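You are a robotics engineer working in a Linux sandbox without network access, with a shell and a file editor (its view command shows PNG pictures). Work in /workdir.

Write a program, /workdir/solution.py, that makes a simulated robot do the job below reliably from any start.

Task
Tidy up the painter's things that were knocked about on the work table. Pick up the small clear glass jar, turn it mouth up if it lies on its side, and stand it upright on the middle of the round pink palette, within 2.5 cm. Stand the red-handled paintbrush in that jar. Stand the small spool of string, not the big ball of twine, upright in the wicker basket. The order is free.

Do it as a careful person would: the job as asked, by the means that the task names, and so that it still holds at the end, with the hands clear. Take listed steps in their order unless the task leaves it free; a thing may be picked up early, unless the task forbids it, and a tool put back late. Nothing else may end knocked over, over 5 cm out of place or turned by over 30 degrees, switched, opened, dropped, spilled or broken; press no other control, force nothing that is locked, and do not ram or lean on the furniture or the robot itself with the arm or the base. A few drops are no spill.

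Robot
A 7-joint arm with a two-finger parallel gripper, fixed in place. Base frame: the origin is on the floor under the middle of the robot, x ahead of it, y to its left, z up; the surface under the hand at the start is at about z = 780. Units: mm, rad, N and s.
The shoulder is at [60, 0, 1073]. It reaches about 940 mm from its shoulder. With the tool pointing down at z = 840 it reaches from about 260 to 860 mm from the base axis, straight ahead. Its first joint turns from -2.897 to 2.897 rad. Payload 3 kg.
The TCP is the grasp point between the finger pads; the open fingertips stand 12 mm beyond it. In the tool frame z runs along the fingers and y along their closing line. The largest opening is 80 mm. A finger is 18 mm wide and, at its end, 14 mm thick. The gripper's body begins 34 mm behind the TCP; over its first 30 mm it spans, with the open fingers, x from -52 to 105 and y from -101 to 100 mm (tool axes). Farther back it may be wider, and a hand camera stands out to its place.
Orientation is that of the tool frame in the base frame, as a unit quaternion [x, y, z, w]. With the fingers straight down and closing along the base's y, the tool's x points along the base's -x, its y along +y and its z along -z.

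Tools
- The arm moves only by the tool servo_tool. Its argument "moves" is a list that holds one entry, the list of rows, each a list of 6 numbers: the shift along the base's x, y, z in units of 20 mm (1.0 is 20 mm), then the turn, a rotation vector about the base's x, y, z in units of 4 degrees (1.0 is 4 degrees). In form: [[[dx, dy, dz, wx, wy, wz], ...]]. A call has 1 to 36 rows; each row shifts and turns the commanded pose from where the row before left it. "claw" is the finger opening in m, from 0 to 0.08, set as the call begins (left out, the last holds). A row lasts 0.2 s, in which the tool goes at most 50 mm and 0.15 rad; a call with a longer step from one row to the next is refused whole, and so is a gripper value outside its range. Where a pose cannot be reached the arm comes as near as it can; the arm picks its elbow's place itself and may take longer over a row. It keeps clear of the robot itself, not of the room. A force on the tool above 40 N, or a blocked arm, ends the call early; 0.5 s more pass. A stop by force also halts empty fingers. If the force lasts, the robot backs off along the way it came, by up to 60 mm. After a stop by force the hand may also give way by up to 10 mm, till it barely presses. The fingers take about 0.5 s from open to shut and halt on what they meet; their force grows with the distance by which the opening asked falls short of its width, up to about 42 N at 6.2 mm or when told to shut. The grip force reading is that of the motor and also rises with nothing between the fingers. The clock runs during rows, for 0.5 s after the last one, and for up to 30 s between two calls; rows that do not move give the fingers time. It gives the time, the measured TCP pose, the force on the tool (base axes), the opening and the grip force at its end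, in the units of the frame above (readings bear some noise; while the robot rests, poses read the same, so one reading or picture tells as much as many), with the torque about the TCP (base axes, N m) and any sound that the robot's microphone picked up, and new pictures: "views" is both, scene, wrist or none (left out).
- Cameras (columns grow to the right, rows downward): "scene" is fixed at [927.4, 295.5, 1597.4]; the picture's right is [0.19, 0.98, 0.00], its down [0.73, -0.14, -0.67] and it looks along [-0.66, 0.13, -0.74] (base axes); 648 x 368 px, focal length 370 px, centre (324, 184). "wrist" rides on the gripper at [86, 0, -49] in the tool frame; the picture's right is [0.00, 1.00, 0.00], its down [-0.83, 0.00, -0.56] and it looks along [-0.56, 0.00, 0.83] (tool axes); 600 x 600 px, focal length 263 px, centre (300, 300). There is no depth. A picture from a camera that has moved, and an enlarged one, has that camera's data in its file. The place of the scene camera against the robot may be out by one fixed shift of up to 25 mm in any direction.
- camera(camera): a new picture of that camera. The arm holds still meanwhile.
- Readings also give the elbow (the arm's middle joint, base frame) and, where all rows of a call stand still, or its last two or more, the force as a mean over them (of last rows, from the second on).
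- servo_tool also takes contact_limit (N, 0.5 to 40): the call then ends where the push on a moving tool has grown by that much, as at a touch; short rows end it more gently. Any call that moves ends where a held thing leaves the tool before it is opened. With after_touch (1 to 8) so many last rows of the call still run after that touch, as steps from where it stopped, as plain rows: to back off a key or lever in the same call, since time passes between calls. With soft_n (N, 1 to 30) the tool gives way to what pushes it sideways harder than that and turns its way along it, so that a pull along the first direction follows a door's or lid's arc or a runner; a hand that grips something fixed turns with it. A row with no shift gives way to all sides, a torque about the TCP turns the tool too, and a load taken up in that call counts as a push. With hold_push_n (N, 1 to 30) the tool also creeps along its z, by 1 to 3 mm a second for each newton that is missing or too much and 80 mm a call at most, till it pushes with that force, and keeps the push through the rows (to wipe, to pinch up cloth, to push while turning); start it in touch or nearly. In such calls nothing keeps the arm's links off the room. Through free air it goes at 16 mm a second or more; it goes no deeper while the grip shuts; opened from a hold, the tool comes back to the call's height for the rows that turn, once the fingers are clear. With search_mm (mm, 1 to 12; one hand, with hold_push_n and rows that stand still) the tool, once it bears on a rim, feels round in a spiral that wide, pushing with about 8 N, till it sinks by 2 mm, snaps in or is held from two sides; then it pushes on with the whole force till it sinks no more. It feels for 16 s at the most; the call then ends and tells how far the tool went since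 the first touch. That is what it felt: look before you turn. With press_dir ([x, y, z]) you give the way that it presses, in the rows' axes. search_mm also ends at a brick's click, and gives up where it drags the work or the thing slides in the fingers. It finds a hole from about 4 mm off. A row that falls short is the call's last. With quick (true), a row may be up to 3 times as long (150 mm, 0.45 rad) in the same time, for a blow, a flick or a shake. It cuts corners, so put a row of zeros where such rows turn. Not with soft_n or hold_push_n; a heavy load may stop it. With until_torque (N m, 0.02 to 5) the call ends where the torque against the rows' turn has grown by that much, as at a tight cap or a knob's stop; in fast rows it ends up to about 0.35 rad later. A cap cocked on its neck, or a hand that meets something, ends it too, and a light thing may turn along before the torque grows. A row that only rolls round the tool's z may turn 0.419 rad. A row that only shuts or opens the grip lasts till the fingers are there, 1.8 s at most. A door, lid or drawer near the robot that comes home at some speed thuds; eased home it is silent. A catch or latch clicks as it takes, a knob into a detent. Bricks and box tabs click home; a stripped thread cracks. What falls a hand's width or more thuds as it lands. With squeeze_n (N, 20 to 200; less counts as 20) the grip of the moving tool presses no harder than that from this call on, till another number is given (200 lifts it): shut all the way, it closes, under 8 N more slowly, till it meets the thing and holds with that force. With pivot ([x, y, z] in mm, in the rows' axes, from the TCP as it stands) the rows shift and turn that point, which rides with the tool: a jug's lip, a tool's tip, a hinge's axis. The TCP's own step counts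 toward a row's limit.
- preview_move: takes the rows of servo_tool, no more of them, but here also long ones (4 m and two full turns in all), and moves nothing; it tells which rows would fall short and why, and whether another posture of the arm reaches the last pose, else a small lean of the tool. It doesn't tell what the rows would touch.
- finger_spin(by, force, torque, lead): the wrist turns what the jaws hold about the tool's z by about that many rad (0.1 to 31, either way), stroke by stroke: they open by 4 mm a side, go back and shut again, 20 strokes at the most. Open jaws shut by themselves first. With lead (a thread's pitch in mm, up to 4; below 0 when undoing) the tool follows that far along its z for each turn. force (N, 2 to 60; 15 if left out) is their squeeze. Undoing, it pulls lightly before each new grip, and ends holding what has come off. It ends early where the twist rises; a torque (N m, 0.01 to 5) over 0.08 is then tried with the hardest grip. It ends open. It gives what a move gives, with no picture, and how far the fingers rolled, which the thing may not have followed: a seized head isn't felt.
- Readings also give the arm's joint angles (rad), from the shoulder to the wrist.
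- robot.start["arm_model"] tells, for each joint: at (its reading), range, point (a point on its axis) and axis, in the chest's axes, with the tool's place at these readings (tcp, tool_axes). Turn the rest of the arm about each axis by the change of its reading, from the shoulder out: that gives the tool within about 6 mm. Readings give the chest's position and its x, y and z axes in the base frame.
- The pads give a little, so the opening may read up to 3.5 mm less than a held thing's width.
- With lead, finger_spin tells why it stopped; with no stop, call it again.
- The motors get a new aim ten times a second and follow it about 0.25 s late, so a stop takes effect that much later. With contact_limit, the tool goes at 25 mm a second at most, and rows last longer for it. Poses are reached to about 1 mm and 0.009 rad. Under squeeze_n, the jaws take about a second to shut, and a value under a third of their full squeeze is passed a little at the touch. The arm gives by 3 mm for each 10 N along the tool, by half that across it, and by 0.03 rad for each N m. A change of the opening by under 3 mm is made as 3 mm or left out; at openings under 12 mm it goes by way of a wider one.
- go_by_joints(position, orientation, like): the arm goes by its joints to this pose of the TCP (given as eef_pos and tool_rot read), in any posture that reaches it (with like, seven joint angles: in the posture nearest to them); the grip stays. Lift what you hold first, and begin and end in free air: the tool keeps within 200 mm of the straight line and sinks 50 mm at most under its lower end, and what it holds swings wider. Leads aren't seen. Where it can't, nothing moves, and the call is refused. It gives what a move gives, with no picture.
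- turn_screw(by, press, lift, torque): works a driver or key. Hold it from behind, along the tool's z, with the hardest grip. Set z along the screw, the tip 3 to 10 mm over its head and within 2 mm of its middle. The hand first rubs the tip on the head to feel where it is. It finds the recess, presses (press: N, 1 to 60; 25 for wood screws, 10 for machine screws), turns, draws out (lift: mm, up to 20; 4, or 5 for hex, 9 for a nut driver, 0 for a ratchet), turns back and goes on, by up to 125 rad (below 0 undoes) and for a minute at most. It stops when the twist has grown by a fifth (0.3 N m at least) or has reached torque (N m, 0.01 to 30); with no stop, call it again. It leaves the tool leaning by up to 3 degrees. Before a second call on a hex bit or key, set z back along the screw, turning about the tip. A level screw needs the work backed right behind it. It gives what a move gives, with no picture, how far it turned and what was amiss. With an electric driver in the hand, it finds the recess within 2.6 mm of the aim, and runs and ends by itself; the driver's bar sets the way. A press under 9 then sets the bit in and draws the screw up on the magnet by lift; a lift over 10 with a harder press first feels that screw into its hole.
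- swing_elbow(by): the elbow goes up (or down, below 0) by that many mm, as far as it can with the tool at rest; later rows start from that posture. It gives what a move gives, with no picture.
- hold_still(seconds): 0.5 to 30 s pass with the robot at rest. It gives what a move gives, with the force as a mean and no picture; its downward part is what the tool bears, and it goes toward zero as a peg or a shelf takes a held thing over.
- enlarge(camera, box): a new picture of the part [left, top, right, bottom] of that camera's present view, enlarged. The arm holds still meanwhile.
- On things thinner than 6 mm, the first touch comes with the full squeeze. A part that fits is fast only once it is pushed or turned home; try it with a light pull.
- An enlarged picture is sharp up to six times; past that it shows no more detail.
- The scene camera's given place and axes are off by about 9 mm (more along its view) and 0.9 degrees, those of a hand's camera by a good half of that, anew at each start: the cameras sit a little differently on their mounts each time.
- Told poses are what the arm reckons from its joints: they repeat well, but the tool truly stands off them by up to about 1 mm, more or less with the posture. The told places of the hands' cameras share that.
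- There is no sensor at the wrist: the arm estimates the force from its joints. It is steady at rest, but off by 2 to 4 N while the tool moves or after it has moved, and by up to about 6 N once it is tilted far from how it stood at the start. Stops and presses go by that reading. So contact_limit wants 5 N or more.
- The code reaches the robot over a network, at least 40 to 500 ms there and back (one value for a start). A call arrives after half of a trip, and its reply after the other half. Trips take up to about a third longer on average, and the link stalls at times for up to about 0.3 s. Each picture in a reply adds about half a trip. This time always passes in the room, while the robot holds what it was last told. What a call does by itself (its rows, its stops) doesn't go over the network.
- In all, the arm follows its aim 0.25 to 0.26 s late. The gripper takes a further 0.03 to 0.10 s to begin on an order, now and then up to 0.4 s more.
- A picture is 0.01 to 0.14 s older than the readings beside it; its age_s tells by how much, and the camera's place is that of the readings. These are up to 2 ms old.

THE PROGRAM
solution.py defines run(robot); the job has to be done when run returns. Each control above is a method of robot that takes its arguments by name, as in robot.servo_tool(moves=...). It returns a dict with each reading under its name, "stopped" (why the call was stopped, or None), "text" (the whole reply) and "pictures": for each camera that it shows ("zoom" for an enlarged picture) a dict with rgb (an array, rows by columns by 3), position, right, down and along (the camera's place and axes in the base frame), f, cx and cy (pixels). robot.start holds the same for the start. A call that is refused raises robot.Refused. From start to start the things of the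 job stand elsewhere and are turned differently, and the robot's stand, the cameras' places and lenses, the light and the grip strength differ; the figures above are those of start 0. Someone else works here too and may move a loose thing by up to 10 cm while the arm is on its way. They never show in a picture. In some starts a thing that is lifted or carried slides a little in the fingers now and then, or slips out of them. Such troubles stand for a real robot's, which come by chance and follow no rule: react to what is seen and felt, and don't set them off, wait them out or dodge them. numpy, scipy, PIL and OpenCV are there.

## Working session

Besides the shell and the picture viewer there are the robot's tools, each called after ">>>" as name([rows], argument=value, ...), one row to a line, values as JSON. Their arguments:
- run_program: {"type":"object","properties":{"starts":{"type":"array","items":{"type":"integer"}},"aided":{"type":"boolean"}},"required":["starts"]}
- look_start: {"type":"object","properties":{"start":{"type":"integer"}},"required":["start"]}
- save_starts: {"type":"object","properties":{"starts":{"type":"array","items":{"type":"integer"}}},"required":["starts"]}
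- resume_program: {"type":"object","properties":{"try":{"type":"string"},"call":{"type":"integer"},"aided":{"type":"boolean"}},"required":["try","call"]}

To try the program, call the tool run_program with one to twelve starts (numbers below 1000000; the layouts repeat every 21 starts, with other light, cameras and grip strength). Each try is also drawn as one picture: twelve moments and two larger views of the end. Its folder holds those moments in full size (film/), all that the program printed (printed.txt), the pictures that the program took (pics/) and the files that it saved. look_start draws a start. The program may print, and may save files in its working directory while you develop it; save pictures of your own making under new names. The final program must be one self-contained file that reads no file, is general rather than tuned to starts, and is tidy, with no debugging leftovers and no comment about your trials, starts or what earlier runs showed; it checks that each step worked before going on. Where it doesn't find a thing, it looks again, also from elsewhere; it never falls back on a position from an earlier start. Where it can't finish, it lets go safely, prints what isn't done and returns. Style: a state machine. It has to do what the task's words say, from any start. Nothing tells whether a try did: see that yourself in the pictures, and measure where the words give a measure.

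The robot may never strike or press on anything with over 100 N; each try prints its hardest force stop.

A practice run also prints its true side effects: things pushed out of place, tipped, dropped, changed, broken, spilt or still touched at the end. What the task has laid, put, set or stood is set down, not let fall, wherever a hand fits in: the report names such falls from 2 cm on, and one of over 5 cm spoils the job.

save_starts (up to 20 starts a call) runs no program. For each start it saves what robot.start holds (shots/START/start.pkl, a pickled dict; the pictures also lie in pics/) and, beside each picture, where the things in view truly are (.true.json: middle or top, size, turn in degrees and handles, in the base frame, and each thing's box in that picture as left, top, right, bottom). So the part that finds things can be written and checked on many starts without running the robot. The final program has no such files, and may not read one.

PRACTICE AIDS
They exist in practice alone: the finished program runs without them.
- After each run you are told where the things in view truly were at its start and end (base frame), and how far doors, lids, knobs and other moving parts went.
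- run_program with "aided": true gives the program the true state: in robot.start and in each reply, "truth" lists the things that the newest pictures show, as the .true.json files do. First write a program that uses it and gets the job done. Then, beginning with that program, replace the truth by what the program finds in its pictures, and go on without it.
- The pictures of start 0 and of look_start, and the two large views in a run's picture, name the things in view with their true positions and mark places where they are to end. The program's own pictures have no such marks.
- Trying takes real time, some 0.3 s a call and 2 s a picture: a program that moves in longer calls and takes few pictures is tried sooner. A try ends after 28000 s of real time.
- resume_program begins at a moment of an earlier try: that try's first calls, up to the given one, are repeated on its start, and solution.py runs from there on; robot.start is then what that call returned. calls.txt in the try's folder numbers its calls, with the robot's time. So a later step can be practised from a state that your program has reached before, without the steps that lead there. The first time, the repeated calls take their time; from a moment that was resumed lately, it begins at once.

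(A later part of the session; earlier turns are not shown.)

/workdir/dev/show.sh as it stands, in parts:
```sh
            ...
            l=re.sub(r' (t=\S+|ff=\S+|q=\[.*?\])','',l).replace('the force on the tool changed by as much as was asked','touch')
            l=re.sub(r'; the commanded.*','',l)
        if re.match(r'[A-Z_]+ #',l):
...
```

```bash
cd /workdir; dev/sum.sh 018_start48 018_start53 018_start60 018_start61 018_start62 | grep -v "!!\|search basket\|JOINTS" | sed 's/; the commanded.*//' | cut -c1-140; grep -h -B5 "left the tool" runs/018*/dev.txt runs/017*/dev.txt | grep "hold \|ff=.*left" | sed 's/F=.*stopped in//; s/: the held.*//; s/ at \[.*err/ err/' | cut -c1-120
```

```text
===== 018_start48
PREP#24 plan cost 15.1 spool home=True g=[462. 307. 851.][352. -23.] s=[931. 14. 857.][345. -23.]
PREP#60 plan cost 3.2 jar home=True g=[499. -34. 815.][269. -36.] s=[524. 76. 864.][294. 53.]
CARR#70 #71 z=869.9 w=0.0 F=[-1.1, 1.5, -0.2] stopped in row 7: the held thing left the tool
SURV#74 refit jar 0.10 seen 3.7 [508. -81. 811.] [-0.01 1. 0.02] err [2.17 -61.96 -0.16] tilt89
PREP#90 plan cost 3.2 jar home=True g=[503. 10. 815.][275. -36.] s=[524. 82. 864.][310. 53.]
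CARR#100 #101 z=899.7 w=0.0 F=[0.6, 0.2, -0.9] stopped in row 14: the held thing left the tool
SURV#104 refit palette 0.01 seen 4.0 [519. 91. 786.] [0. 0. 1.] err [1. -110.59 0.] tilt0
SURV#104 refit jar -0.00 seen 4.0 [500. -24. 811.] [-0.1 1. 0.02] err [-7.63 -120.46 -12.16] tilt0
CLEA#141 push cost 4.5 [515.8 267.33 794.5 4.74 0.] [519.95 137.19 794.5 4.74 0.]
SURV#152 refit palette 0.00 seen 4.0 [518. 201. 786.] [0. 0. 1.] err [-5.08 114.06 0.] tilt0
PREP#168 plan cost 2.0 jar home=True g=[386. 374. 841.][244. 0.] s=[523. 87. 853.][250. -0.]
GRAS#171 hold sc 0.73 d=18 [4. 0. 79.] 0.5 w=63.3 at [387. 378. 862.] err [-0.87 -1.18 2.18] tilt0 mine0
PREP#205 plan cost 7.8 brush home=True g=[358. -45. 796.][70. -30.] s=[525. 80. 927.][280. 60.] | tops 206 198 126 127 96 145 144 262 262
===== 018_start53
PREP#24 plan cost 7.4 spool home=True g=[75. 465. 841.][373. -23.] s=[679. 586. 847.][387. -23.]
CARR#34 #35 z=967.8 w=0.0 F=[0.0, 0.5, -1.1] stopped in row 29: the held thing left the tool
SURV#38 refit spool 0.15 seen 2.0 [58. 475. 818.] [0. 0. 1.] err [-593.91 -117.79 -6.] tilt0
PREP#54 plan cost 2.8 jar home=True g=[528. 313. 841.][154. 0.] s=[397. 477. 853.][160. -0.]
PREP#87 plan cost 0.4 brush home=True g=[217. 453. 795.][365. -15.] s=[402. 475. 924.][339. 75.]
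CARR#97 #98 z=924.0 w=0.0 F=[1.4, -0.2, -1.1] stopped in row 6: the held thing left the tool
PREP#117 plan cost 0.6 brush home=True g=[211. 430. 795.][373. -8.] s=[401. 475. 923.][339. 82.] | tops 198 105 299 298 298
===== 018_start60
PREP#24 plan cost 5.4 spool home=True g=[402. 661. 836.][392. -10.] s=[875. 109. 842.][367. -10.]
CARR#34 #35 z=876.6 w=0.0 F=[-0.6, 1.2, 0.5] stopped in row 4: the held thing left the tool
PREP#54 plan cost 5.9 spool home=True g=[409. 649. 841.][376. -10.] s=[874. 109. 847.][367. -10.]
CARR#64 #65 z=945.8 w=0.0 F=[-0.7, 1.5, 1.7] stopped in row 20: the held thing left the tool
SURV#68 refit spool 0.02 seen 2.0 [415. 671. 818.] [0. 0. 1.] err [-161.75 359.71 0.] tilt0
PREP#84 plan cost 5.4 spool home=True g=[577. 312. 836.][360. -10.] s=[873. 109. 842.][367. -10.]
CARR#94 #95 z=914.5 w=0.0 F=[-1.0, 1.1, 1.8] stopped in row 7: the held thing left the tool
SURV#98 refit spool 0.11 seen 4.0 [589. 298. 818.] [0. 0. 1.] err [-26.04 7.82 0.] tilt0
PREP#114 plan cost 3.3 jar home=True g=[498. 116. 815.][270. -36.] s=[514. 206. 864.][309. 53.]
PREP#147 plan cost 1.4 brush home=True g=[280. 451. 795.][447. -15.] s=[517. 206. 924.][324. 75.]
PREP#183 plan cost 7.4 spool home=True g=[615. 290. 841.][252. -17.] s=[875. 109. 847.][322. -17.] | tops 185 190 188 123 299 299 198 188
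===== 018_start61
PREP#24 plan cost 7.7 spool home=True g=[235. 628. 847.][404. -23.] s=[589. 677. 853.][411. -23.]
APPR#25 refit spool 0.06 seen 1.0 [243. 637. 818.] [0. 0. 1.] err [-75. 19.91 0.] tilt0
PREP#45 plan cost 7.5 spool home=True g=[318. 618. 841.][382. -23.] s=[587. 676. 847.][411. -23.]
PREP#79 plan cost 3.6 jar home=True g=[358. 423. 829.][314. -37.] s=[322. 450. 861.][404. 38.]
CARR#89 #90 z=869.9 w=0.0 F=[-1.0, -1.0, 2.2] stopped in row 4: the held thing left the tool
PREP#109 plan cost 3.4 jar home=True g=[337. 433. 828.][322. -38.] s=[304. 461. 861.][406. 38.]
PREP#142 no plan
PREP#142 plan cost 10.0 brush home=False g=[161. 468. 795.][129. -14.] s=[547. 119. 795.][98. -15.]
GRAS#145 hold sc 0.96 d=10 [44. 0. 19.] 78.4 w=12.6 at [160. 467. 816.] err [0.47 -0.49 -2.44] tilt1 mine93
PREP#178 plan cost 3.0 brush home=True g=[555. 33. 796.][99. -30.] s=[310. 451. 928.][302. 60.]
CARR#188 #189 z=858.5 w=0.0 F=[0.4, 0.9, -0.9] stopped in row 8: the held thing left the tool
SURV#192 refit brush 0.56 seen 2.4 [559. 71. 787.] [0.46 -0.89 0.] err [15.36 -26.3 0.7] tilt0
PREP#208 plan cost 3.4 brush home=True g=[560. 69. 796.][118. -30.] s=[315. 462. 927.][361. 60.] | tops 198 120 123 161 61 263 262 263
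===== 018_start62
PREP#24 plan cost 7.9 spool home=True g=[231. 489. 841.][385. -23.] s=[631. 647. 847.][408. -23.]
APPR#25 refit spool 0.01 seen 1.0 [236. 489. 818.] [0. 0. 1.] err [-56.56 10.09 0.] tilt0
PREP#45 plan cost 7.8 spool home=True g=[293. 479. 847.][408. -23.] s=[631. 646. 853.][407. -23.]
PREP#79 plan cost 2.9 jar home=True g=[449. 398. 814.][315. -44.] s=[312. 399. 862.][328. 45.]
PREP#112 plan cost 3.0 brush home=True g=[396. 197. 795.][154. -8.] s=[316. 401. 923.][372. 82.] | tops 199 122 298 299
   hold sc 0.94 d=0 [55. -0. 46.] 53.0 w=61.8 err [-0.51 -1.12 -0.81] tilt89 mine89
   #71 t=136.0 z=869.9 w=0.0 ff=27.3  row 7
   hold sc 0.89 d=0 [55. -0. 46.] 53.0 w=61.4 err [0.29 0.52 1.7 ] tilt88 mine89
   #101 t=188.1 z=899.7 w=0.0 ff=29.8  row 14
   hold sc 0.77 d=1 [-25.  -0.  57.] -23.1 w=45.1 err [ 1.2 -0.15 -0.77] tilt0 mine0
   #35 t=82.1 z=967.8 w=0.0 ff=17.2  row 29
   hold sc 0.98 d=2 [122.  -0.  41.] 75.7 w=12.6 err [-0.19 0.32 0.01] tilt1 mine91
   #98 t=201.8 z=924.0 w=0.0 ff=16.3  row 6
   hold sc 0.87 d=1 [-10.  -1.  56.] -9.7 w=45.4 err [ 0.01 0.64 -1.79] tilt0 mine0
   #35 t=66.5 z=876.6 w=0.0 ff=18.7  row 4
   hold sc 0.88 d=2 [-11.  -1.  61.] -9.4 w=44.8 err [-0.48 0.6 -1.35] tilt1 mine1
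   #65 t=130.3 z=945.8 w=0.0 ff=20.4  row 20
   hold sc 0.93 d=2 [-11.  -1.  56.] -10.0 w=44.8 err [-0.81 0.43 -1.02] tilt0 mine0
   #95 t=198.3 z=914.5 w=0.0 ff=20.3  row 7
   hold sc 0.91 d=0 [40. -0. 56.] 38.0 w=61.9 err [0.61 0.97 1.04] tilt78 mine75
   #90 t=181.4 z=869.9 w=0.0 ff=22.1  row 4
   hold sc 0.99 d=3 [109.   0.  73.] 61.0 w=12.9 err [ 0.55 -1.3 -1.11] tilt0 mine91
   #189 t=361.5 z=858.5 w=0.0 ff=22.0  row 8
   hold sc 0.86 d=0 [48. -0. 52.] 45.0 w=61.9 err [1.24 0.83 0.1 ] tilt89 mine89
   #69 t=145.4 z=896.0 w=11.9 ff=0.0  row 6
   hold sc 0.86 d=21 [42. -0. 63.] 48.3 w=59.5 err [1.92 0.54 3.76] tilt89 mine84
   #120 t=235.8 z=867.0 w=0.0 ff=15.7  row 3
   hold sc 0.85 d=2 [-10.  -0.  57.] -9.4 w=45.4 err [-0.96 -0.56 -1.62] tilt0 mine0
   #35 t=75.1 z=947.2 w=0.0 ff=17.8  row 15
   hold sc 0.83 d=2 [-18.   0.  59.] -17.7 w=44.9 err [ 0.64 -0.07 -0.51] tilt1 mine1
   #35 t=85.6 z=903.3 w=0.0 ff=17.5  row 10
   hold sc 0.88 d=2 [-10.  -0.  57.] -10.4 w=45.4 err [-1.39 -0.66 -1.69] tilt1 mine0
   #35 t=73.8 z=963.1 w=0.0 ff=19.4  row 17
   hold sc 0.74 d=30 [19.  0. 62.] 17.0 w=55.7 err [-3.34 3.66 16.51] tilt89 mine61
   #65 t=127.6 z=865.3 w=0.0 ff=19.2  row 3
```

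```bash
cd /workdir && wc -l src/*.py && cat src/d_job.py
```

```text
  188 src/a_head.py
  505 src/b_eyes.py
  406 src/c_plan.py
  580 src/d_job.py
   84 src/z_dev.py
 1763 total

# ------------------------------------------------------------------------------------ motion

class Interrupted(Exception):
    """A move did not go as it was meant to."""


class FellShort(Interrupted):
    """The arm could not take the pose that it was sent to."""


class Hand:
    """Moves the tool, works the fingers and takes the pictures."""

    MAX_ROWS, REST = 36, [0.0] * 6
    TWIST = np.array([1, 0, 1, 0, 0, 0, -1])

    def __init__(self, robot, shoulder):
        self.robot, self.reply = robot, robot.start
        self.heading = (bearing(np.array(self.reply["eef_pos"]) - shoulder) + np.pi
                        - self.joints[6])
        self.mount = Mount()
        self.view = View(self.reply, self.mount.error, (230, 190, 95))
        self.mount.learn(self.view)

    @property
    def joints(self):
        return np.array(self.reply["joint angles"])

    @property
    def opening(self):
        return self.reply["width"]

    @property
    def pose(self):
        x, y, z = Rotation.from_quat(self.reply["tool_rot"]).as_matrix().T
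        heading = self.heading + wrap(np.arctan2(y[0], -y[1]) - self.heading)
        return np.array([*self.reply["eef_pos"], heading, np.arctan2(-x[2], -z[2])])

    def rows(self, poses):
        places = np.vstack([self.reply["eef_pos"], poses[:, :3]])
        turns = Rotation.concatenate([Rotation.from_quat([self.reply["tool_rot"]]),
                                      Rotation.from_matrix(tool_axes(poses))])
        return np.c_[np.diff(places, axis=0) / 20,
                     (turns[1:] * turns[:-1].inv()).as_rotvec(degrees=True) / 4].tolist()

    def call(self, control, **arguments):
        """Run a control that moves the arm. Tells why it was stopped, if it was."""
        heading, twist = self.pose[3], self.joints @ self.TWIST
        try:
            self.reply = control(**arguments)
        except self.robot.Refused as refusal:
            raise Interrupted(str(refusal)) from refusal
        self.heading = heading + self.joints @ self.TWIST - twist
        return self.reply["stopped"]

    def servo(self, rows, **options):
        return self.call(self.robot.servo_tool, moves=[rows], **options)

    def raise_elbow(self):
        self.call(self.robot.swing_elbow, by=150)

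    def go_by_joints(self, pose, like):
        orientation = Rotation.from_matrix(tool_axes(pose)).as_quat()
        if stopped := self.call(self.robot.go_by_joints, position=pose[:3].tolist(),
                                orientation=orientation.tolist(), like=np.array(like).tolist()):
            raise Interrupted(stopped)
        self.heading = pose[3]

    def can_follow(self, path):
        try:
            preview = self.robot.preview_move(moves=[self.rows(thinned(path, self.MAX_ROWS))])
        except self.robot.Refused:
            return False
        return not str(preview.get("would fall short", "")).startswith("row")

    def glide(self, path, stride=32.0, **options):
        """Go along a path, by at most about this many mm in a row."""
        path = np.vstack([self.pose, path])
        poses = resampled(path, int(path_marks(path)[-1] / stride) + 2, eased=True)
        for part in np.array_split(poses, (len(poses) - 1) // self.MAX_ROWS + 1):
            if stopped := self.servo(self.rows(part), **options):
                raise Interrupted(stopped)
            if path_marks(np.array([self.pose, part[-1]]))[-1] > 14:
                raise FellShort("the arm fell short")

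    def feel_to(self, pose, stride, limit=7.0):
        """Creep to a pose, but stop at a touch. Tells how many mm were left."""
        path = np.vstack([self.pose, pose])
        count = min(int(path_marks(path)[-1] / stride) + 1, self.MAX_ROWS)
        self.servo(self.rows(resampled(path, count)), contact_limit=limit)
        return np.linalg.norm(self.pose[:3] - pose[:3])

    def set_fingers(self, opening, rows=3):
        self.servo([self.REST] * rows, claw=opening / 1000)

    def look(self):
        self.reply = {**self.reply, **self.robot.camera(camera="wrist")}
        self.view = View(self.reply, self.mount.error, self.view.table)
        return self.view


# ----------------------------------------------------------------------------------- the job

class State(Enum):
    SURVEY = auto()
    CHOOSE = auto()
    INSPECT = auto()
    PREPARE = auto()
    APPROACH = auto()
    GRASP = auto()
    CARRY = auto()
    ALIGN = auto()
    SET_DOWN = auto()
    PUT_BACK = auto()
    LET_GO = auto()
    RELEASE = auto()
    CLEAR_WAY = auto()
    PUSH_BACK = auto()
    RECOVER = auto()
    UNWIND = auto()
    FINISH = auto()
    END = auto()


AFTER_TROUBLE = {State.RECOVER: State.UNWIND, State.UNWIND: State.LET_GO,
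                 State.PUT_BACK: State.LET_GO, State.LET_GO: State.FINISH}
NEAR_STOPS = ((-0.6, 430, 480, -0.2), (-0.1, 520, 480, 0), (0.1, 320, 480, -0.33),
              (0.6, 430, 480, -0.2))
FAR_STOPS = tuple((turn, 620, 420, -0.05) for turn in (-0.5, 0.05, 0.45, 0.8))
SIDE_STOPS = ((-1.1, 460, 480, -0.15), (-0.35, 590, 480, 0.05), (0.35, 590, 480, 0.05),
              (1.1, 460, 480, -0.15))
GOOD_SCORE = {PALETTE: 0.3, BASKET: 0.5, BRUSH: 0.35, JAR: 0.4, SPOOL: 0.5}
WORDS = {SPOOL: "the spool does not stand in the basket",
         JAR: "the jar does not stand on the middle of the palette",
         BRUSH: "the brush does not stand in the jar"}


class Job:
    MAX_TRIES, MAX_CARRIES, MAX_TROUBLES = 8, 5, 30

    def __init__(self, robot):
        self.arm = Arm(robot.start)
        self.hand = Hand(robot, self.arm.shoulder)
        self.centre = self.work_centre(robot.start)
        self.things, self.views, self.tries = {}, [], Counter()
        self.planner = self.shape = self.plan = self.load = self.before_fall = None
        self.carries = self.troubles = 0

    def run(self):
        state = State.SURVEY
        while state is not State.END:
            try:
                state = getattr(self, state.name.lower())()
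            except (Interrupted, LookupError, ValueError, cv2.error) as trouble:
                print(f"{state.name.lower()} was interrupted: {trouble}")
                self.troubles += 1
                state = AFTER_TROUBLE.get(state, State.RECOVER)

    def work_centre(self, start):
        """Where to begin looking: toward the pink in the scene picture, or under the hand."""
        picture, point = start["pictures"]["scene"], np.array(start["eef_pos"])
        table = table_colour(picture["rgb"])
        if table is not None:
            count, _, stats, middles = cv2.connectedComponentsWithStats(
                (colour_maps(picture["rgb"], table)["pink"] > 230).astype(np.uint8))
            if count > 1:
                column, row = middles[1 + np.argmax(stats[1:, cv2.CC_STAT_AREA])]
                ray = (picture["f"] * picture["along"] + (column - picture["cx"]) * picture["right"]
                       + (row - picture["cy"]) * picture["down"])
                pink = picture["position"] + ray * (TABLE - picture["position"][2]) / ray[2]
                if level_distance(pink, self.arm.shoulder) < 900:
                    point = pink
        return self.arm.shoulder + 500 * level(bearing(point - self.arm.shoulder))

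    def travel(self, goal, **options):
        start = self.hand.pose
        if self.load:
            self.hand.glide(self.planner.route(start, goal, self.load, 20), 24, **options)
        elif self.planner:
            self.hand.glide(self.planner.route(start, goal), **options)
        else:
            self.hand.glide(self.arm.arc(start, goal, 9), **options)

    def look_from(self, eye, lean, outside=False):
        """Take a picture, with the camera on the robot's side of the hand or on the outside."""
        heading = bearing(eye - self.arm.shoulder) + np.pi * (1 + outside)
        pose = np.array([*eye, heading, lean])
        pose[:3] -= tool_axes(pose) @ CAMERA
        with contextlib.suppress(FellShort):
            self.travel(self.planner.lifted_clear(pose) if self.planner else pose,
                        claw=FULL_OPENING / 1000)
        view = self.hand.look()
        self.hand.mount.learn(view)
        view.remount(self.hand.mount.error)
        self.views.append(view)
        return view

    def eye_over(self, azimuth, distance, height):
        return np.append((self.arm.shoulder + distance * level(azimuth))[:2], TABLE + height)

    def sweep(self, stops):
        """Look from high up, at stops given as (turn from the centre, distance, height, lean)."""
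        ahead = bearing(self.centre - self.arm.shoulder)
        if bearing(self.hand.pose[:3] - self.arm.shoulder) > ahead:
            stops = stops[::-1]
        for turn, distance, height, lean in stops:
            self.look_from(self.eye_over(ahead + turn, distance, height), lean)

    def look_closely(self, shape):
        """Two near views of a thing, one from either side; other sides at each new try."""
        rod, retry = self.things[shape], self.tries[self.shape] - 1
        point, height = middle(shape, rod), 340 if shape is BASKET else 250
        outward = level(bearing(point - self.arm.shoulder))
        along_it = shape is JAR and abs(rod.axis[2]) < 0.7
        aside = bearing(rod.axis) if along_it else bearing(outward) + np.pi / 2
        aside = (70 + 25 * min(retry, 2)) * level(aside + 1.1 * retry)
        if shape in LOOSE and is_in_basket(shape, self.things):
            point, height, aside = middle(BASKET, self.things[BASKET]), 300, 0.6 * aside
        far = level_distance(point, self.arm.shoulder) > 680
        views = []
        for side in sorted((-1, 1), key=lambda s: s * aside @ (point - self.hand.pose[:3])):
            rel = point + side * aside - self.arm.shoulder
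            distance = np.clip(level_distance(rel, 0) - 20, 290, 850 if far else 620)
            eye = self.eye_over(bearing(rel), distance, height)
            slope = np.arctan2((point - eye) @ outward, height)
            lean = -0.45 if far else np.clip(slope - 0.33, -0.35, 0.2)
            views.append(self.look_from(eye, lean, far))
        return views

    def find_all(self):
        grid = floor_grid(self.centre, Room.REACH, 4.0)
        on_table = ndimage.binary_dilation(table_top(self.views, grid), iterations=3)
        before, self.things = self.things, {}
        for shape in (PALETTE, BASKET, SPOOL, JAR, BRUSH):
            allowed = level_distance(grid, self.arm.shoulder) < (1050 if shape is BASKET else 830)
            if shape is SPOOL and BASKET in self.things:
                allowed |= level_distance(grid, self.things[BASKET].foot) < 80
            found = search(shape, self.views, grid, on_table & allowed, self.things)
            if shape in before:
                again = refit(shape, before[shape], self.views, self.things)
                far = found.rod and level_distance(found.rod.foot, again.rod.foot) > 200
                if again.score > max(found.score - (0.25 if far else 0.03), GOOD_SCORE[shape]):
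                    found = again
            if found.score > GOOD_SCORE[shape]:
                self.things[shape] = found.rod

    def find_again(self, shape, views, tolerance=0.0):
        """Update a thing from near views. Tells how far it has moved, or None if it is gone."""
        rod, single = self.things[shape], len(views) == 1
        found = refit(shape, rod, views, self.things)
        if not single or found.score < 0.6:
            grid = floor_grid(middle(shape, rod), 150 + shape.length / 2 + shape.radius, 4.0)
            other = search(shape, views, grid, level_distance(grid, middle(shape, rod)) < 160,
                           self.things)
            if other.score > (max(found.score + 0.1, 0.55) if single else found.score + 0.01):
                found = other
        if found.score < GOOD_SCORE[shape]:
            return None
        moved = displacement(shape, found.rod, rod)
        if moved > tolerance:
            self.things[shape] = found.rod
        return moved

    def is_home(self, shape):
        if shape not in self.things or HOME_OF[shape] not in self.things:
            return False
        rod, base = self.things[shape], self.things[HOME_OF[shape]]
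        off = level_distance(rod.foot, base.foot)
        if shape is BRUSH:
            at_rim = station(rod, (JAR.length - JAR.floor) / max(rod.axis[2], 0.1))
            return is_upright(base) and max(off, level_distance(at_rim, base.foot)) < JAR.radius + 4
        return is_upright(rod) and off < (65 if shape is SPOOL else 19)

    def is_due(self, shape):
        """Whether a thing can be moved now. The brush has to be out while the jar is moved."""
        if shape not in self.things or HOME_OF[shape] not in self.things:
            return False
        if shape is BRUSH:
            return self.is_home(JAR) != self.is_home(BRUSH)
        return not self.is_home(shape) and not (shape is JAR and self.is_home(BRUSH))

    def is_knocked_away(self):
        """Whether the palette has left its place since a thing fell."""
        return (self.before_fall is not None and PALETTE in self.things
                and level_distance(self.things[PALETTE].foot, self.before_fall.foot) > 30)

    def in_the_way(self, *places):
        """The other loose things that lie close to any of these places."""
        return [shape for shape in LOOSE if shape in self.things and shape is not self.shape
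                and distance_to(shape, self.things[shape], np.array(places)).min() < 70]

    def map_room(self):
        earlier = self.planner and self.planner.room
        self.planner = Planner(self.arm, Room(self.views, self.centre, self.things, earlier))

    def survey(self):
        self.views = []
        self.sweep(NEAR_STOPS)
        if not self.planner:
            self.sweep(FAR_STOPS)
        self.find_all()
        if len(self.things) < len(SHAPES):
            self.sweep(SIDE_STOPS)
            self.find_all()
        self.map_room()
        return State.CHOOSE

    def choose(self):
        if self.is_knocked_away() and self.tries[PALETTE] < self.MAX_TRIES:
            return State.CLEAR_WAY
        if not self.is_knocked_away():
            self.before_fall = None
        due = [shape for shape in LOOSE
               if self.is_due(shape) and self.tries[shape] < self.MAX_TRIES]
        if not due:
            self.tries[None] += 1
            unsure = len(self.things) < len(SHAPES) and self.tries[None] < 2
            return State.SURVEY if unsure else State.FINISH
        self.shape = min(due, key=lambda shape: self.tries[shape] // 3)
        self.tries[self.shape] += 1
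        return State.INSPECT

    def inspect(self):
        for shape in (HOME_OF[self.shape], self.shape):
            if self.find_again(shape, self.look_closely(shape)) is None:
                del self.things[shape]
                return State.SURVEY
        if not self.is_due(self.shape):
            return State.CHOOSE
        self.map_room()
        return State.PREPARE

    def first_possible(self, ways):
        return next((plan for plan, path in itertools.islice(ways, 12)
                     if self.hand.can_follow(path)), None)

    def prepare(self):
        """Plan to take the thing home; else to clear its way, or to lay it somewhere handier."""
        near = self.in_the_way(*(middle(shape, self.things[shape])
                                 for shape in (self.shape, HOME_OF[self.shape])))
        errands = [(shape, False) for shape in near if not self.is_home(shape)]
        errands.append((self.shape, False))
        if self.shape is not BRUSH or self.is_home(JAR):
            errands.insert(0, (self.shape, True))
        for self.shape, home in errands:
            self.plan = self.first_possible(
                self.planner.plans(self.shape, home, self.hand.pose, self.hand.joints))
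            if self.plan:
                return State.APPROACH
        return State.CHOOSE

    def approach(self):
        rod = self.things[self.shape]
        self.travel(backed(self.plan.grasp, STAND_OFF), claw=OPENING[self.shape] / 1000)
        moved = self.find_again(self.shape, [self.hand.look()])
        if moved is None or moved > 8:
            self.withdraw(0)
            return State.SURVEY
        shift = middle(self.shape, self.things[self.shape]) - middle(self.shape, rod)
        self.plan = self.plan._replace(grasp=shifted(self.plan.grasp, shift * (1, 1, 0)))
        return State.GRASP

    def holds(self):
        return abs(self.hand.opening - 2 * self.shape.flank[0][1]) < 7

    def grasp(self):
        self.hand.glide(backed(self.plan.grasp, 60), 12)
        self.reach(backed(self.plan.grasp, 36))
        expected = rod_in_tool(self.hand.pose, self.things[self.shape])
        found = fit_in_hand(self.shape, expected, self.hand.look())
        if not found or np.linalg.norm(middle(self.shape, found)
                                       - middle(self.shape, expected)) > 12:
            raise Interrupted("the thing is not before the fingers")
        self.reach(self.plan.grasp)
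        self.hand.set_fingers(0, 5)
        if not self.holds():
            raise Interrupted(f"the fingers closed to {self.hand.opening} mm")
        self.load, self.carries = self.plan.load, 0
        self.hand.glide(shifted(self.hand.pose, 20 * UP), 8)
        self.check_hold()
        return State.CARRY

    def reach(self, pose):
        if self.hand.feel_to(pose, 4.5) > 4:
            raise Interrupted(self.hand.reply["stopped"] or "the arm fell short")

    def check_hold(self):
        """Look at the held thing and learn how it sits in the fingers now."""
        view = self.hand.look()
        if not self.holds():
            raise Interrupted("the thing has left the fingers")
        bristles_hide_it = self.shape is BRUSH and self.load.hold.axis[0] > 0
        if not bristles_hide_it:
            play = 0.01 if self.shape is BRUSH else 15.0
            self.load = Load(self.shape, fit_in_hand(*self.load, view, play) or self.load.hold)
        view.hide(self.shape, rod_in_world(self.hand.pose, self.load.hold))

    def sight_of_home(self, poses):
        """How much of the rim of the thing's home shows from poses, and how steeply."""
        base, view = HOME_OF[self.shape], self.hand.view
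        rim = (rim_points(base, self.things[base]) - poses[:, None, :3]) @ tool_axes(poses)
        sight = tool_axes(poses)[:, 2, None] @ unit(CAMERA - rim.mean(1))[..., None]
        return view.sees(view.project(view.tcp + rim @ view.tool.T)).mean(1), sight[:, 0, 0]

    def lookout(self):
        """A pose near the hover from which the camera sees the thing's home."""
        hover = self.planner.hover(self.plan)
        ahead, aside = level(hover[3]), level(hover[3] + np.pi / 2)
        poses = hover + np.array([
            (*(a * ahead + b * aside + up * UP), 0, tilt * (self.plan.grasp[4] - hover[4]))
            for a, b, up, tilt in itertools.product(range(-150, 151, 50), (-70, 0, 70),
                                                    (0, 40, 80), (0, 0.5, 0.75, 1))])
        seen, steep = self.sight_of_home(poses)
        fussy = HOME_OF[self.shape] is JAR
        cost = (np.linalg.norm((poses - hover) * (1, 1, 2, 0, 100), axis=1) / 100
                + 12 * ramp(seen, 1.0 if fussy else 0.55, 0) + 12 * fussy * (1 - steep))
        points = to_world(poses, np.vstack([HAND, surface_points(*self.load)]))
        cost += tightness(self.planner.room.gap(points, [self.shape]), 15)
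        best = np.argsort(cost)[:20]
        poses, cost = self.planner.with_strain(poses[best], cost[best], self.hand.pose,
                                               self.hand.joints)
        return poses[np.argmin(cost)] if len(poses) else hover

    def home_has_moved(self):
        """Look for the held thing's home, if it is in view."""
        if not self.plan.home or self.sight_of_home(self.hand.pose[None])[0] < 0.4:
            return False
        moved = self.find_again(HOME_OF[self.shape], [self.hand.view], 10)
        if moved is None and self.tries[self.shape] < 3:
            self.carries = self.MAX_CARRIES
            raise Interrupted("the place to set it on is gone")
        return moved is not None and moved > 10

    def keep_or_replan(self, moved):
        """Plan the setting down anew, if the home has moved or the thing has slid."""
        slid = displacement(self.shape, self.load.hold, self.plan.load.hold)
        if moved or slid > 3:
            plan = self.first_possible(self.planner.replans(self.plan._replace(load=self.load),
                                                            self.hand.pose, self.hand.joints))
            if plan is None and (moved or slid > 13):
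                raise Interrupted("no way to set it down")
            self.plan = plan or self.plan

    def is_hovering(self):
        return path_marks(np.array([self.hand.pose, self.planner.hover(self.plan)]))[-1] < 12

    def carry(self):
        self.carries += 1
        if self.carries > self.MAX_CARRIES:
            return State.PUT_BACK
        self.travel(self.lookout() if self.plan.home else self.planner.hover(self.plan))
        self.check_hold()
        moved = self.home_has_moved()
        if self.plan.home and self.shape is BRUSH and not self.is_home(JAR):
            return State.PUT_BACK
        self.keep_or_replan(moved)
        if moved:
            return State.CARRY
        return State.SET_DOWN if self.is_hovering() else State.ALIGN

    def align(self):
        self.travel(self.planner.hover(self.plan))
        self.check_hold()
        moved = self.shape is not BRUSH and self.home_has_moved()
        self.keep_or_replan(moved)
        if moved:
            return State.CARRY
        if not self.is_hovering():
            self.travel(self.planner.hover(self.plan))
        return State.SET_DOWN

    def set_down(self):
        """Go down until the thing bears on something, about where it should."""
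        if self.shape is SPOOL and self.plan.home:
            self.hand.glide(shifted(self.plan.setting, 50 * UP), 13)
        in_jar = self.shape is BRUSH and self.plan.home
        self.reach(shifted(self.plan.setting, (45 if in_jar else 14) * UP))
        for _ in range(2):
            if self.hand.feel_to(shifted(self.plan.setting, -16 * UP), 1.5, 6) < 21:
                break
        if not self.holds():
            raise Interrupted("the thing has left the fingers")
        return State.RELEASE

    def put_back(self):
        self.travel(shifted(self.plan.grasp, 40 * UP))
        self.hand.feel_to(shifted(self.plan.grasp, -3 * UP), 2)
        return State.RELEASE

    def withdraw(self, retreat):
        way = self.planner.way_out(self.hand.pose, retreat)
        self.hand.glide(way[:2], 14)
        self.hand.glide(way[2:])
        if abs(self.hand.joints[2]) > 1.2:
            with contextlib.suppress(Interrupted):
                self.hand.go_by_joints(way[-1], self.arm.rest_joints(way[-1]))

    def release(self):
        self.things[self.shape] = rod_in_world(self.hand.pose, self.load.hold)
        self.hand.set_fingers(OPENING[self.shape], 5)
        self.load = None
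        self.withdraw(RETREAT[self.shape])
        return State.SURVEY

    def clear_way(self):
        """Plan to slide the palette back, or first to move what lies in its way."""
        self.shape = PALETTE
        self.tries[PALETTE] += 1
        if self.find_again(PALETTE, self.look_closely(PALETTE)) is None:
            return State.SURVEY
        self.map_room()
        now, goal = self.things[PALETTE].foot, self.before_fall.foot
        pose, joints = self.hand.pose, self.hand.joints
        blockers = self.in_the_way(now, (now + goal) / 2, goal)
        self.plan = not blockers and self.first_possible(self.planner.pushes(goal, pose, joints))
        if self.plan:
            return State.PUSH_BACK
        planner = Planner(self.arm, self.planner.room.with_thing(PALETTE_PLACE, self.before_fall))
        for self.shape in reversed(blockers or self.in_the_way(now + 80 * unit(now - goal))):
            self.plan = self.first_possible(planner.plans(self.shape, False, pose, joints))
            if self.plan:
                return State.APPROACH
        self.tries[PALETTE] += 2
        return State.CHOOSE

    def push_back(self):
        self.travel(backed(self.plan.grasp, 40), claw=OPENING[PALETTE] / 1000)
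        self.reach(self.plan.grasp)
        self.hand.feel_to(self.plan.setting, 4.5, 12)
        away = unit(self.plan.grasp[:3] - self.plan.setting[:3])
        self.hand.glide(shifted(self.hand.pose, 8 * away), 4)
        self.withdraw(STAND_OFF)
        return State.SURVEY

    def recover(self):
        if self.troubles > self.MAX_TROUBLES:
            return State.LET_GO
        if self.load and self.holds():
            self.hand.glide(self.planner.lifted_clear(self.hand.pose, self.load), 10)
            return State.CARRY
        if self.load and self.before_fall is None:
            self.before_fall = self.things.get(PALETTE)
        self.load = None
        self.hand.set_fingers(OPENING.get(self.shape, FULL_OPENING))
        if self.planner:
            self.withdraw(50)
        return State.SURVEY

    def unwind(self):
        """Get the arm out of a posture in which it is stuck."""
        self.hand.raise_elbow()
        rise = max(TABLE + 300 - self.hand.pose[2], 0)
        with contextlib.suppress(FellShort):
            self.hand.glide(shifted(self.hand.pose, rise * UP), 14)
        if self.load and self.holds():
            return State.CARRY
        rest = self.arm.rest_pose(self.hand.pose)
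        self.hand.go_by_joints(rest, self.arm.rest_joints(rest))
        return State.SURVEY

    def let_go(self):
        """The last resort: lower what is held until it bears on something, and leave it."""
        if self.load and self.holds():
            self.hand.feel_to(shifted(self.hand.pose, (TABLE - self.hand.pose[2]) * UP), 4)
            self.hand.set_fingers(OPENING[self.shape], 5)
        self.load = None
        self.hand.glide(backed(self.hand.pose, STAND_OFF), 14)
        return State.FINISH if self.troubles > self.MAX_TROUBLES else State.RECOVER

    def finish(self):
        left = [WORDS[shape] for shape in LOOSE if not self.is_home(shape)]
        if self.is_knocked_away():
            left.append("the palette is not back in its place")
        print("Not done: " + "; ".join(left) if left else "Done.")
        return State.END


def run(robot):
    Job(robot).run()
```

```bash
cd /workdir && cat src/a_head.py && cat build.sh && cat dev/sum.sh && cat dev/ed.py
```

```text
"""Tidy the painter's things: spool into the basket, jar onto the palette, brush into the jar.

The hand camera is calibrated on the grain of the table. Things are found by fitting their
outlines to its pictures, and whatever else stands about is carved out of the same pictures.
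A state machine moves one thing at a time, and looks before each grasp and each release.

Units are mm and rad. A pose is (x, y, z, heading, lean): the closing line of the fingers stays
level, the camera's side of the hand points along the heading, and the hand leans toward it.
"""
import contextlib
import copy
import itertools
from collections import Counter, namedtuple
from enum import Enum, auto
from functools import cached_property

import cv2
import numpy as np
from scipy import ndimage
from scipy.optimize import least_squares
from scipy.spatial.transform import Rotation

TABLE = 780.0
UP = np.array([0.0, 0.0, 1.0])
CAMERA = np.array([86.0, 0.0, -49.0])
FULL_OPENING = 80.0

# Every thing is a body of revolution about a rod that runs from its foot to its top.
# rims: (station, radius, rounding) of both ends; flank: (station, radius) of both ends.
Shape = namedtuple("Shape", "name colour length radius floor rims flank")
Rod = namedtuple("Rod", "foot axis")

JAR = Shape("jar", "glass", 85, 32, 4, ((2, 28, 2), (81, 30.5, 3.5)), ((4, 30), (72, 30)))
SPOOL = Shape("spool", "tan", 76, 23, 0, ((5, 18, 5), (70, 17, 6)), ((6, 23), (68, 23)))
BRUSH = Shape("brush", "red", 200, 6.6, 0, ((0, 6.6, 0), (149, 6.6, 0)), ((3, 6.6), (146, 6.6)))
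PALETTE = Shape("palette", "pink", 12, 50, 12, ((0, 49, 0), (12, 50, 0)), ((0, 49), (12, 50)))
BASKET = Shape("basket", "dark", 101, 132, 6, ((4, 98, 4), (92, 121, 9)), ((6, 102), (88, 126)))
LIP = JAR._replace(rims=((80, 31, 3), (81, 31, 3)), flank=((80, 34), (81, 34)))
STEM = BRUSH._replace(rims=((85, 6.6, 0), (149, 6.6, 0)), flank=((85, 6.6), (146, 6.6)))
PALETTE_PLACE = PALETTE._replace(name="the palette's place")
SHAPES = (PALETTE, BASKET, BRUSH, JAR, SPOOL)
LOOSE = (SPOOL, JAR, BRUSH)
HOME_OF = {SPOOL: BASKET, JAR: PALETTE, BRUSH: JAR}
JAR_SLOPE, FAINTER_ON_PINK = 0.02, 1.4
FERRULE, BRISTLES, HEAD_RADIUS = (151, 168), (175, 196), 14.5


# ---------------------------------------------------------------------------------- geometry

def unit(v):
    return v / np.maximum(np.linalg.norm(v, axis=-1, keepdims=True), 1e-9)


def level(azimuth):
    return np.array([np.cos(azimuth), np.sin(azimuth), 0.0])


def bearing(v):
    return np.arctan2(v[..., 1], v[..., 0])


def level_distance(a, b):
    return np.linalg.norm((a - b)[..., :2], axis=-1)


def wrap(angle):
    return (angle + np.pi) % (2 * np.pi) - np.pi


def ramp(value, zero, one):
    return np.clip((value - zero) / (one - zero), 0, 1)


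def tool_axes(pose):
    """The tool's axes as columns, for one pose or an array of them."""
    ch, sh, cl, sl = (f(pose[..., k]) for k in (3, 4) for f in (np.cos, np.sin))
    return np.stack([np.stack([cl * ch, cl * sh, -sl], -1), np.stack([sh, -ch, 0 * sh], -1),
                     np.stack([-sl * ch, -sl * sh, -cl], -1)], -1)


def to_world(pose, points):
    return pose[..., None, :3] + points @ np.swapaxes(tool_axes(pose), -1, -2)


def shifted(pose, by):
    return pose + np.append(by, (0.0, 0.0))


def backed(pose, distance):
    """The pose drawn back along the fingers."""
    out = pose.copy()
    out[..., :3] -= distance * tool_axes(pose)[..., 2]
    return out


def station(rod, distance):
    return rod.foot + np.multiply.outer(distance, rod.axis)


def middle(shape, rod):
    return station(rod, shape.length / 2)


def is_upright(rod):
    return rod.axis[2] > 0.95


def rod_in_tool(pose, rod):
    axes = tool_axes(pose)
    return Rod((rod.foot - pose[:3]) @ axes, rod.axis @ axes)


def rod_in_world(pose, hold):
    axes = tool_axes(pose)
    return Rod(pose[:3] + axes @ hold.foot, axes @ hold.axis)


def box_points(*spans, step=14.0):
    """Points on the faces of a box that is given by its three spans."""
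    ticks = [np.linspace(a, b, int(np.ceil(abs(b - a) / step)) + 1) for a, b in spans]
    points = np.array(list(itertools.product(*ticks)))
    return points[np.any([np.isin(points[:, k], spans[k]) for k in range(3)], axis=0)]


def finger_parts(opening):
    """Corners of the convex parts of both fingers, in tool axes."""
    tip = box_points((-9, 9), (0, 14), (-9, 12), step=30)
    shank = np.vstack([box_points((-9, 9), (4, 14), (-10, -9), step=30),
                       box_points((-11, 11), (10, 28), (-34, -24), step=30)])
    return [(part + (0, opening / 2, 0)) * (1, side, 1)
            for part in (tip, shank) for side in (1, -1)]


def hand_points():
    """Points on the palm, its two attachments and the last link of the arm, in tool axes."""
    around = np.linspace(0, 2 * np.pi, 12, endpoint=False)
    link = [(45 * np.cos(a), 45 * np.sin(a), z) for a in around for z in (-105, -135, -165)]
    return np.vstack([box_points((-20, 20), (-100, 100), (-34, -34), step=20),
                      box_points((-28, 28), (-101, 101), (-90, -90), step=50),
                      box_points((-52, -30), (-17, 17), (-78, -38), step=22),
                      box_points((78, 105), (-14, 14), (-70, -38), step=30),
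                      box_points((-25, 25), (-95, -60), (-140, -105), step=50), link])


def ring_points(shape, rod, stations, count):
    across = unit(np.cross(rod.axis, (0.3, 0.9, 0.1)))
    angles = np.linspace(0, 2 * np.pi, count, endpoint=False)
    ring = np.c_[np.cos(angles), np.sin(angles)] @ [across, np.cross(rod.axis, across)]
    return (station(rod, stations)[:, None] + shape.radius * ring).reshape(-1, 3)


def rim_points(shape, rod):
    return ring_points(shape, rod, [shape.length], 24)


def surface_points(shape, rod):
    return ring_points(shape, rod, np.linspace(0, shape.length, shape.length // 20 + 2), 10)


def displacement(shape, one, other):
    """How far apart two places of a thing are, at the end where they differ most."""
    ends = [0, shape.length]
    return np.linalg.norm(station(one, ends) - station(other, ends), axis=1).max()


def distance_to(shape, rod, points):
    """How far points lie outside a thing. Only the basket counts as hollow."""
    along = (points - rod.foot) @ rod.axis
    out = np.sqrt(np.maximum(np.sum((points - rod.foot) ** 2, -1) - along ** 2, 0))
    if shape is BASKET:
        (s0, r0, _), (s1, r1, thickness) = shape.rims
        share = ramp((along - s0) * (s1 - s0) + (out - r0) * (r1 - r0), 0,
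                     (s1 - s0) ** 2 + (r1 - r0) ** 2)
        return np.hypot(along - s0 - share * (s1 - s0), out - r0 - share * (r1 - r0)) - thickness
    beyond, out = np.abs(along - shape.length / 2) - shape.length / 2, out - shape.radius
    return (np.hypot(np.maximum(beyond, 0), np.maximum(out, 0))
            + np.minimum(np.maximum(beyond, out), 0))


def leeway_in_basket(basket, points):
    """How far points lie inside the basket's wall, or else above its rim."""
    height = points[..., 2] - basket.foot[2]
    return np.maximum(np.interp(height, (6, 80), (92, 111)) - level_distance(points, basket.foot),
                      height - BASKET.length)


HAND = hand_points()

#!/bin/bash
cd /workdir
if [ "$1" = final ]; then cat src/a_head.py src/b_eyes.py src/c_plan.py src/d_job.py > solution.py
else cat src/a_head.py src/b_eyes.py src/c_plan.py src/d_job.py src/z_dev.py > solution.py; fi
python3 -m py_compile solution.py && wc -l solution.py
#!/bin/bash
# only the unusual lines of runs
python3 - "$@" <<'PY'
import sys,re,glob
for a in sys.argv[1:]:
  for d in sorted(glob.glob(f'/workdir/runs/{a}*'),key=lambda d:int(d.split('start')[-1])):
    print('=====',d.split('/')[-1]); out=[]; st=''; tops=[]
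    for l in open(d+'/dev.txt').read().split('\n'):
        l=re.sub(r' +',' ',l).replace('[ ','[').replace(' ]',']')
        if re.match(r'[A-Z_]+ #',l): w=l.split(); st=w[0][:4]+w[1]; continue
        if m:=re.match(r' carry top (\d+)',l): tops.append(m[1]); continue
        m=re.match(r' (search|refit) (\w+) ([-\d.]+).*err \[([^\]]*)\]',l)
        if m:
            e=max(abs(float(x)) for x in m[4].split())
            if float(m[3])>(0.5 if m[2]=='jar' else .6) and e<(7 if m[2] in('basket','palette') else 5): continue
        m=re.match(r' hold sc ([\d.]+) d=(\d+).*err \[([^\]]*)\]',l)
        if m and int(m[2])<6 and max(abs(float(x)) for x in m[3].split())<5: continue
        if re.match(r' #',l):
            if 'stopped' not in l or 'changed by as much' in l: continue
            l=re.sub(r' (t=\S+|ff=\S+|q=\[.*?\])','',l)
        if ' plan cost' in l:
            if not st.startswith('PREP'): continue
            l=re.sub(r' hold=.*','',l)
        if l and not re.match(' !! glide',l) and not (out and out[-1].endswith(l[:170]) and '!!' in l): out.append(st+l[:170])
    print('\n'.join(out),'| tops',*tops)
PY
A,B,C,D,Z=(f'/workdir/src/{n}.py' for n in ('a_head','b_eyes','c_plan','d_job','z_dev'))
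def sub(path,old,new):
    s=open(path).read()
    assert s.count(old)==1,(path,old,s.count(old))
    open(path,'w').write(s.replace(old,new))
def between(path,a,b,new):
    s=open(path).read(); i=s.index(a); j=s.index(b,i) if b else len(s)
    open(path,'w').write(s[:i]+new+s[j:])
```

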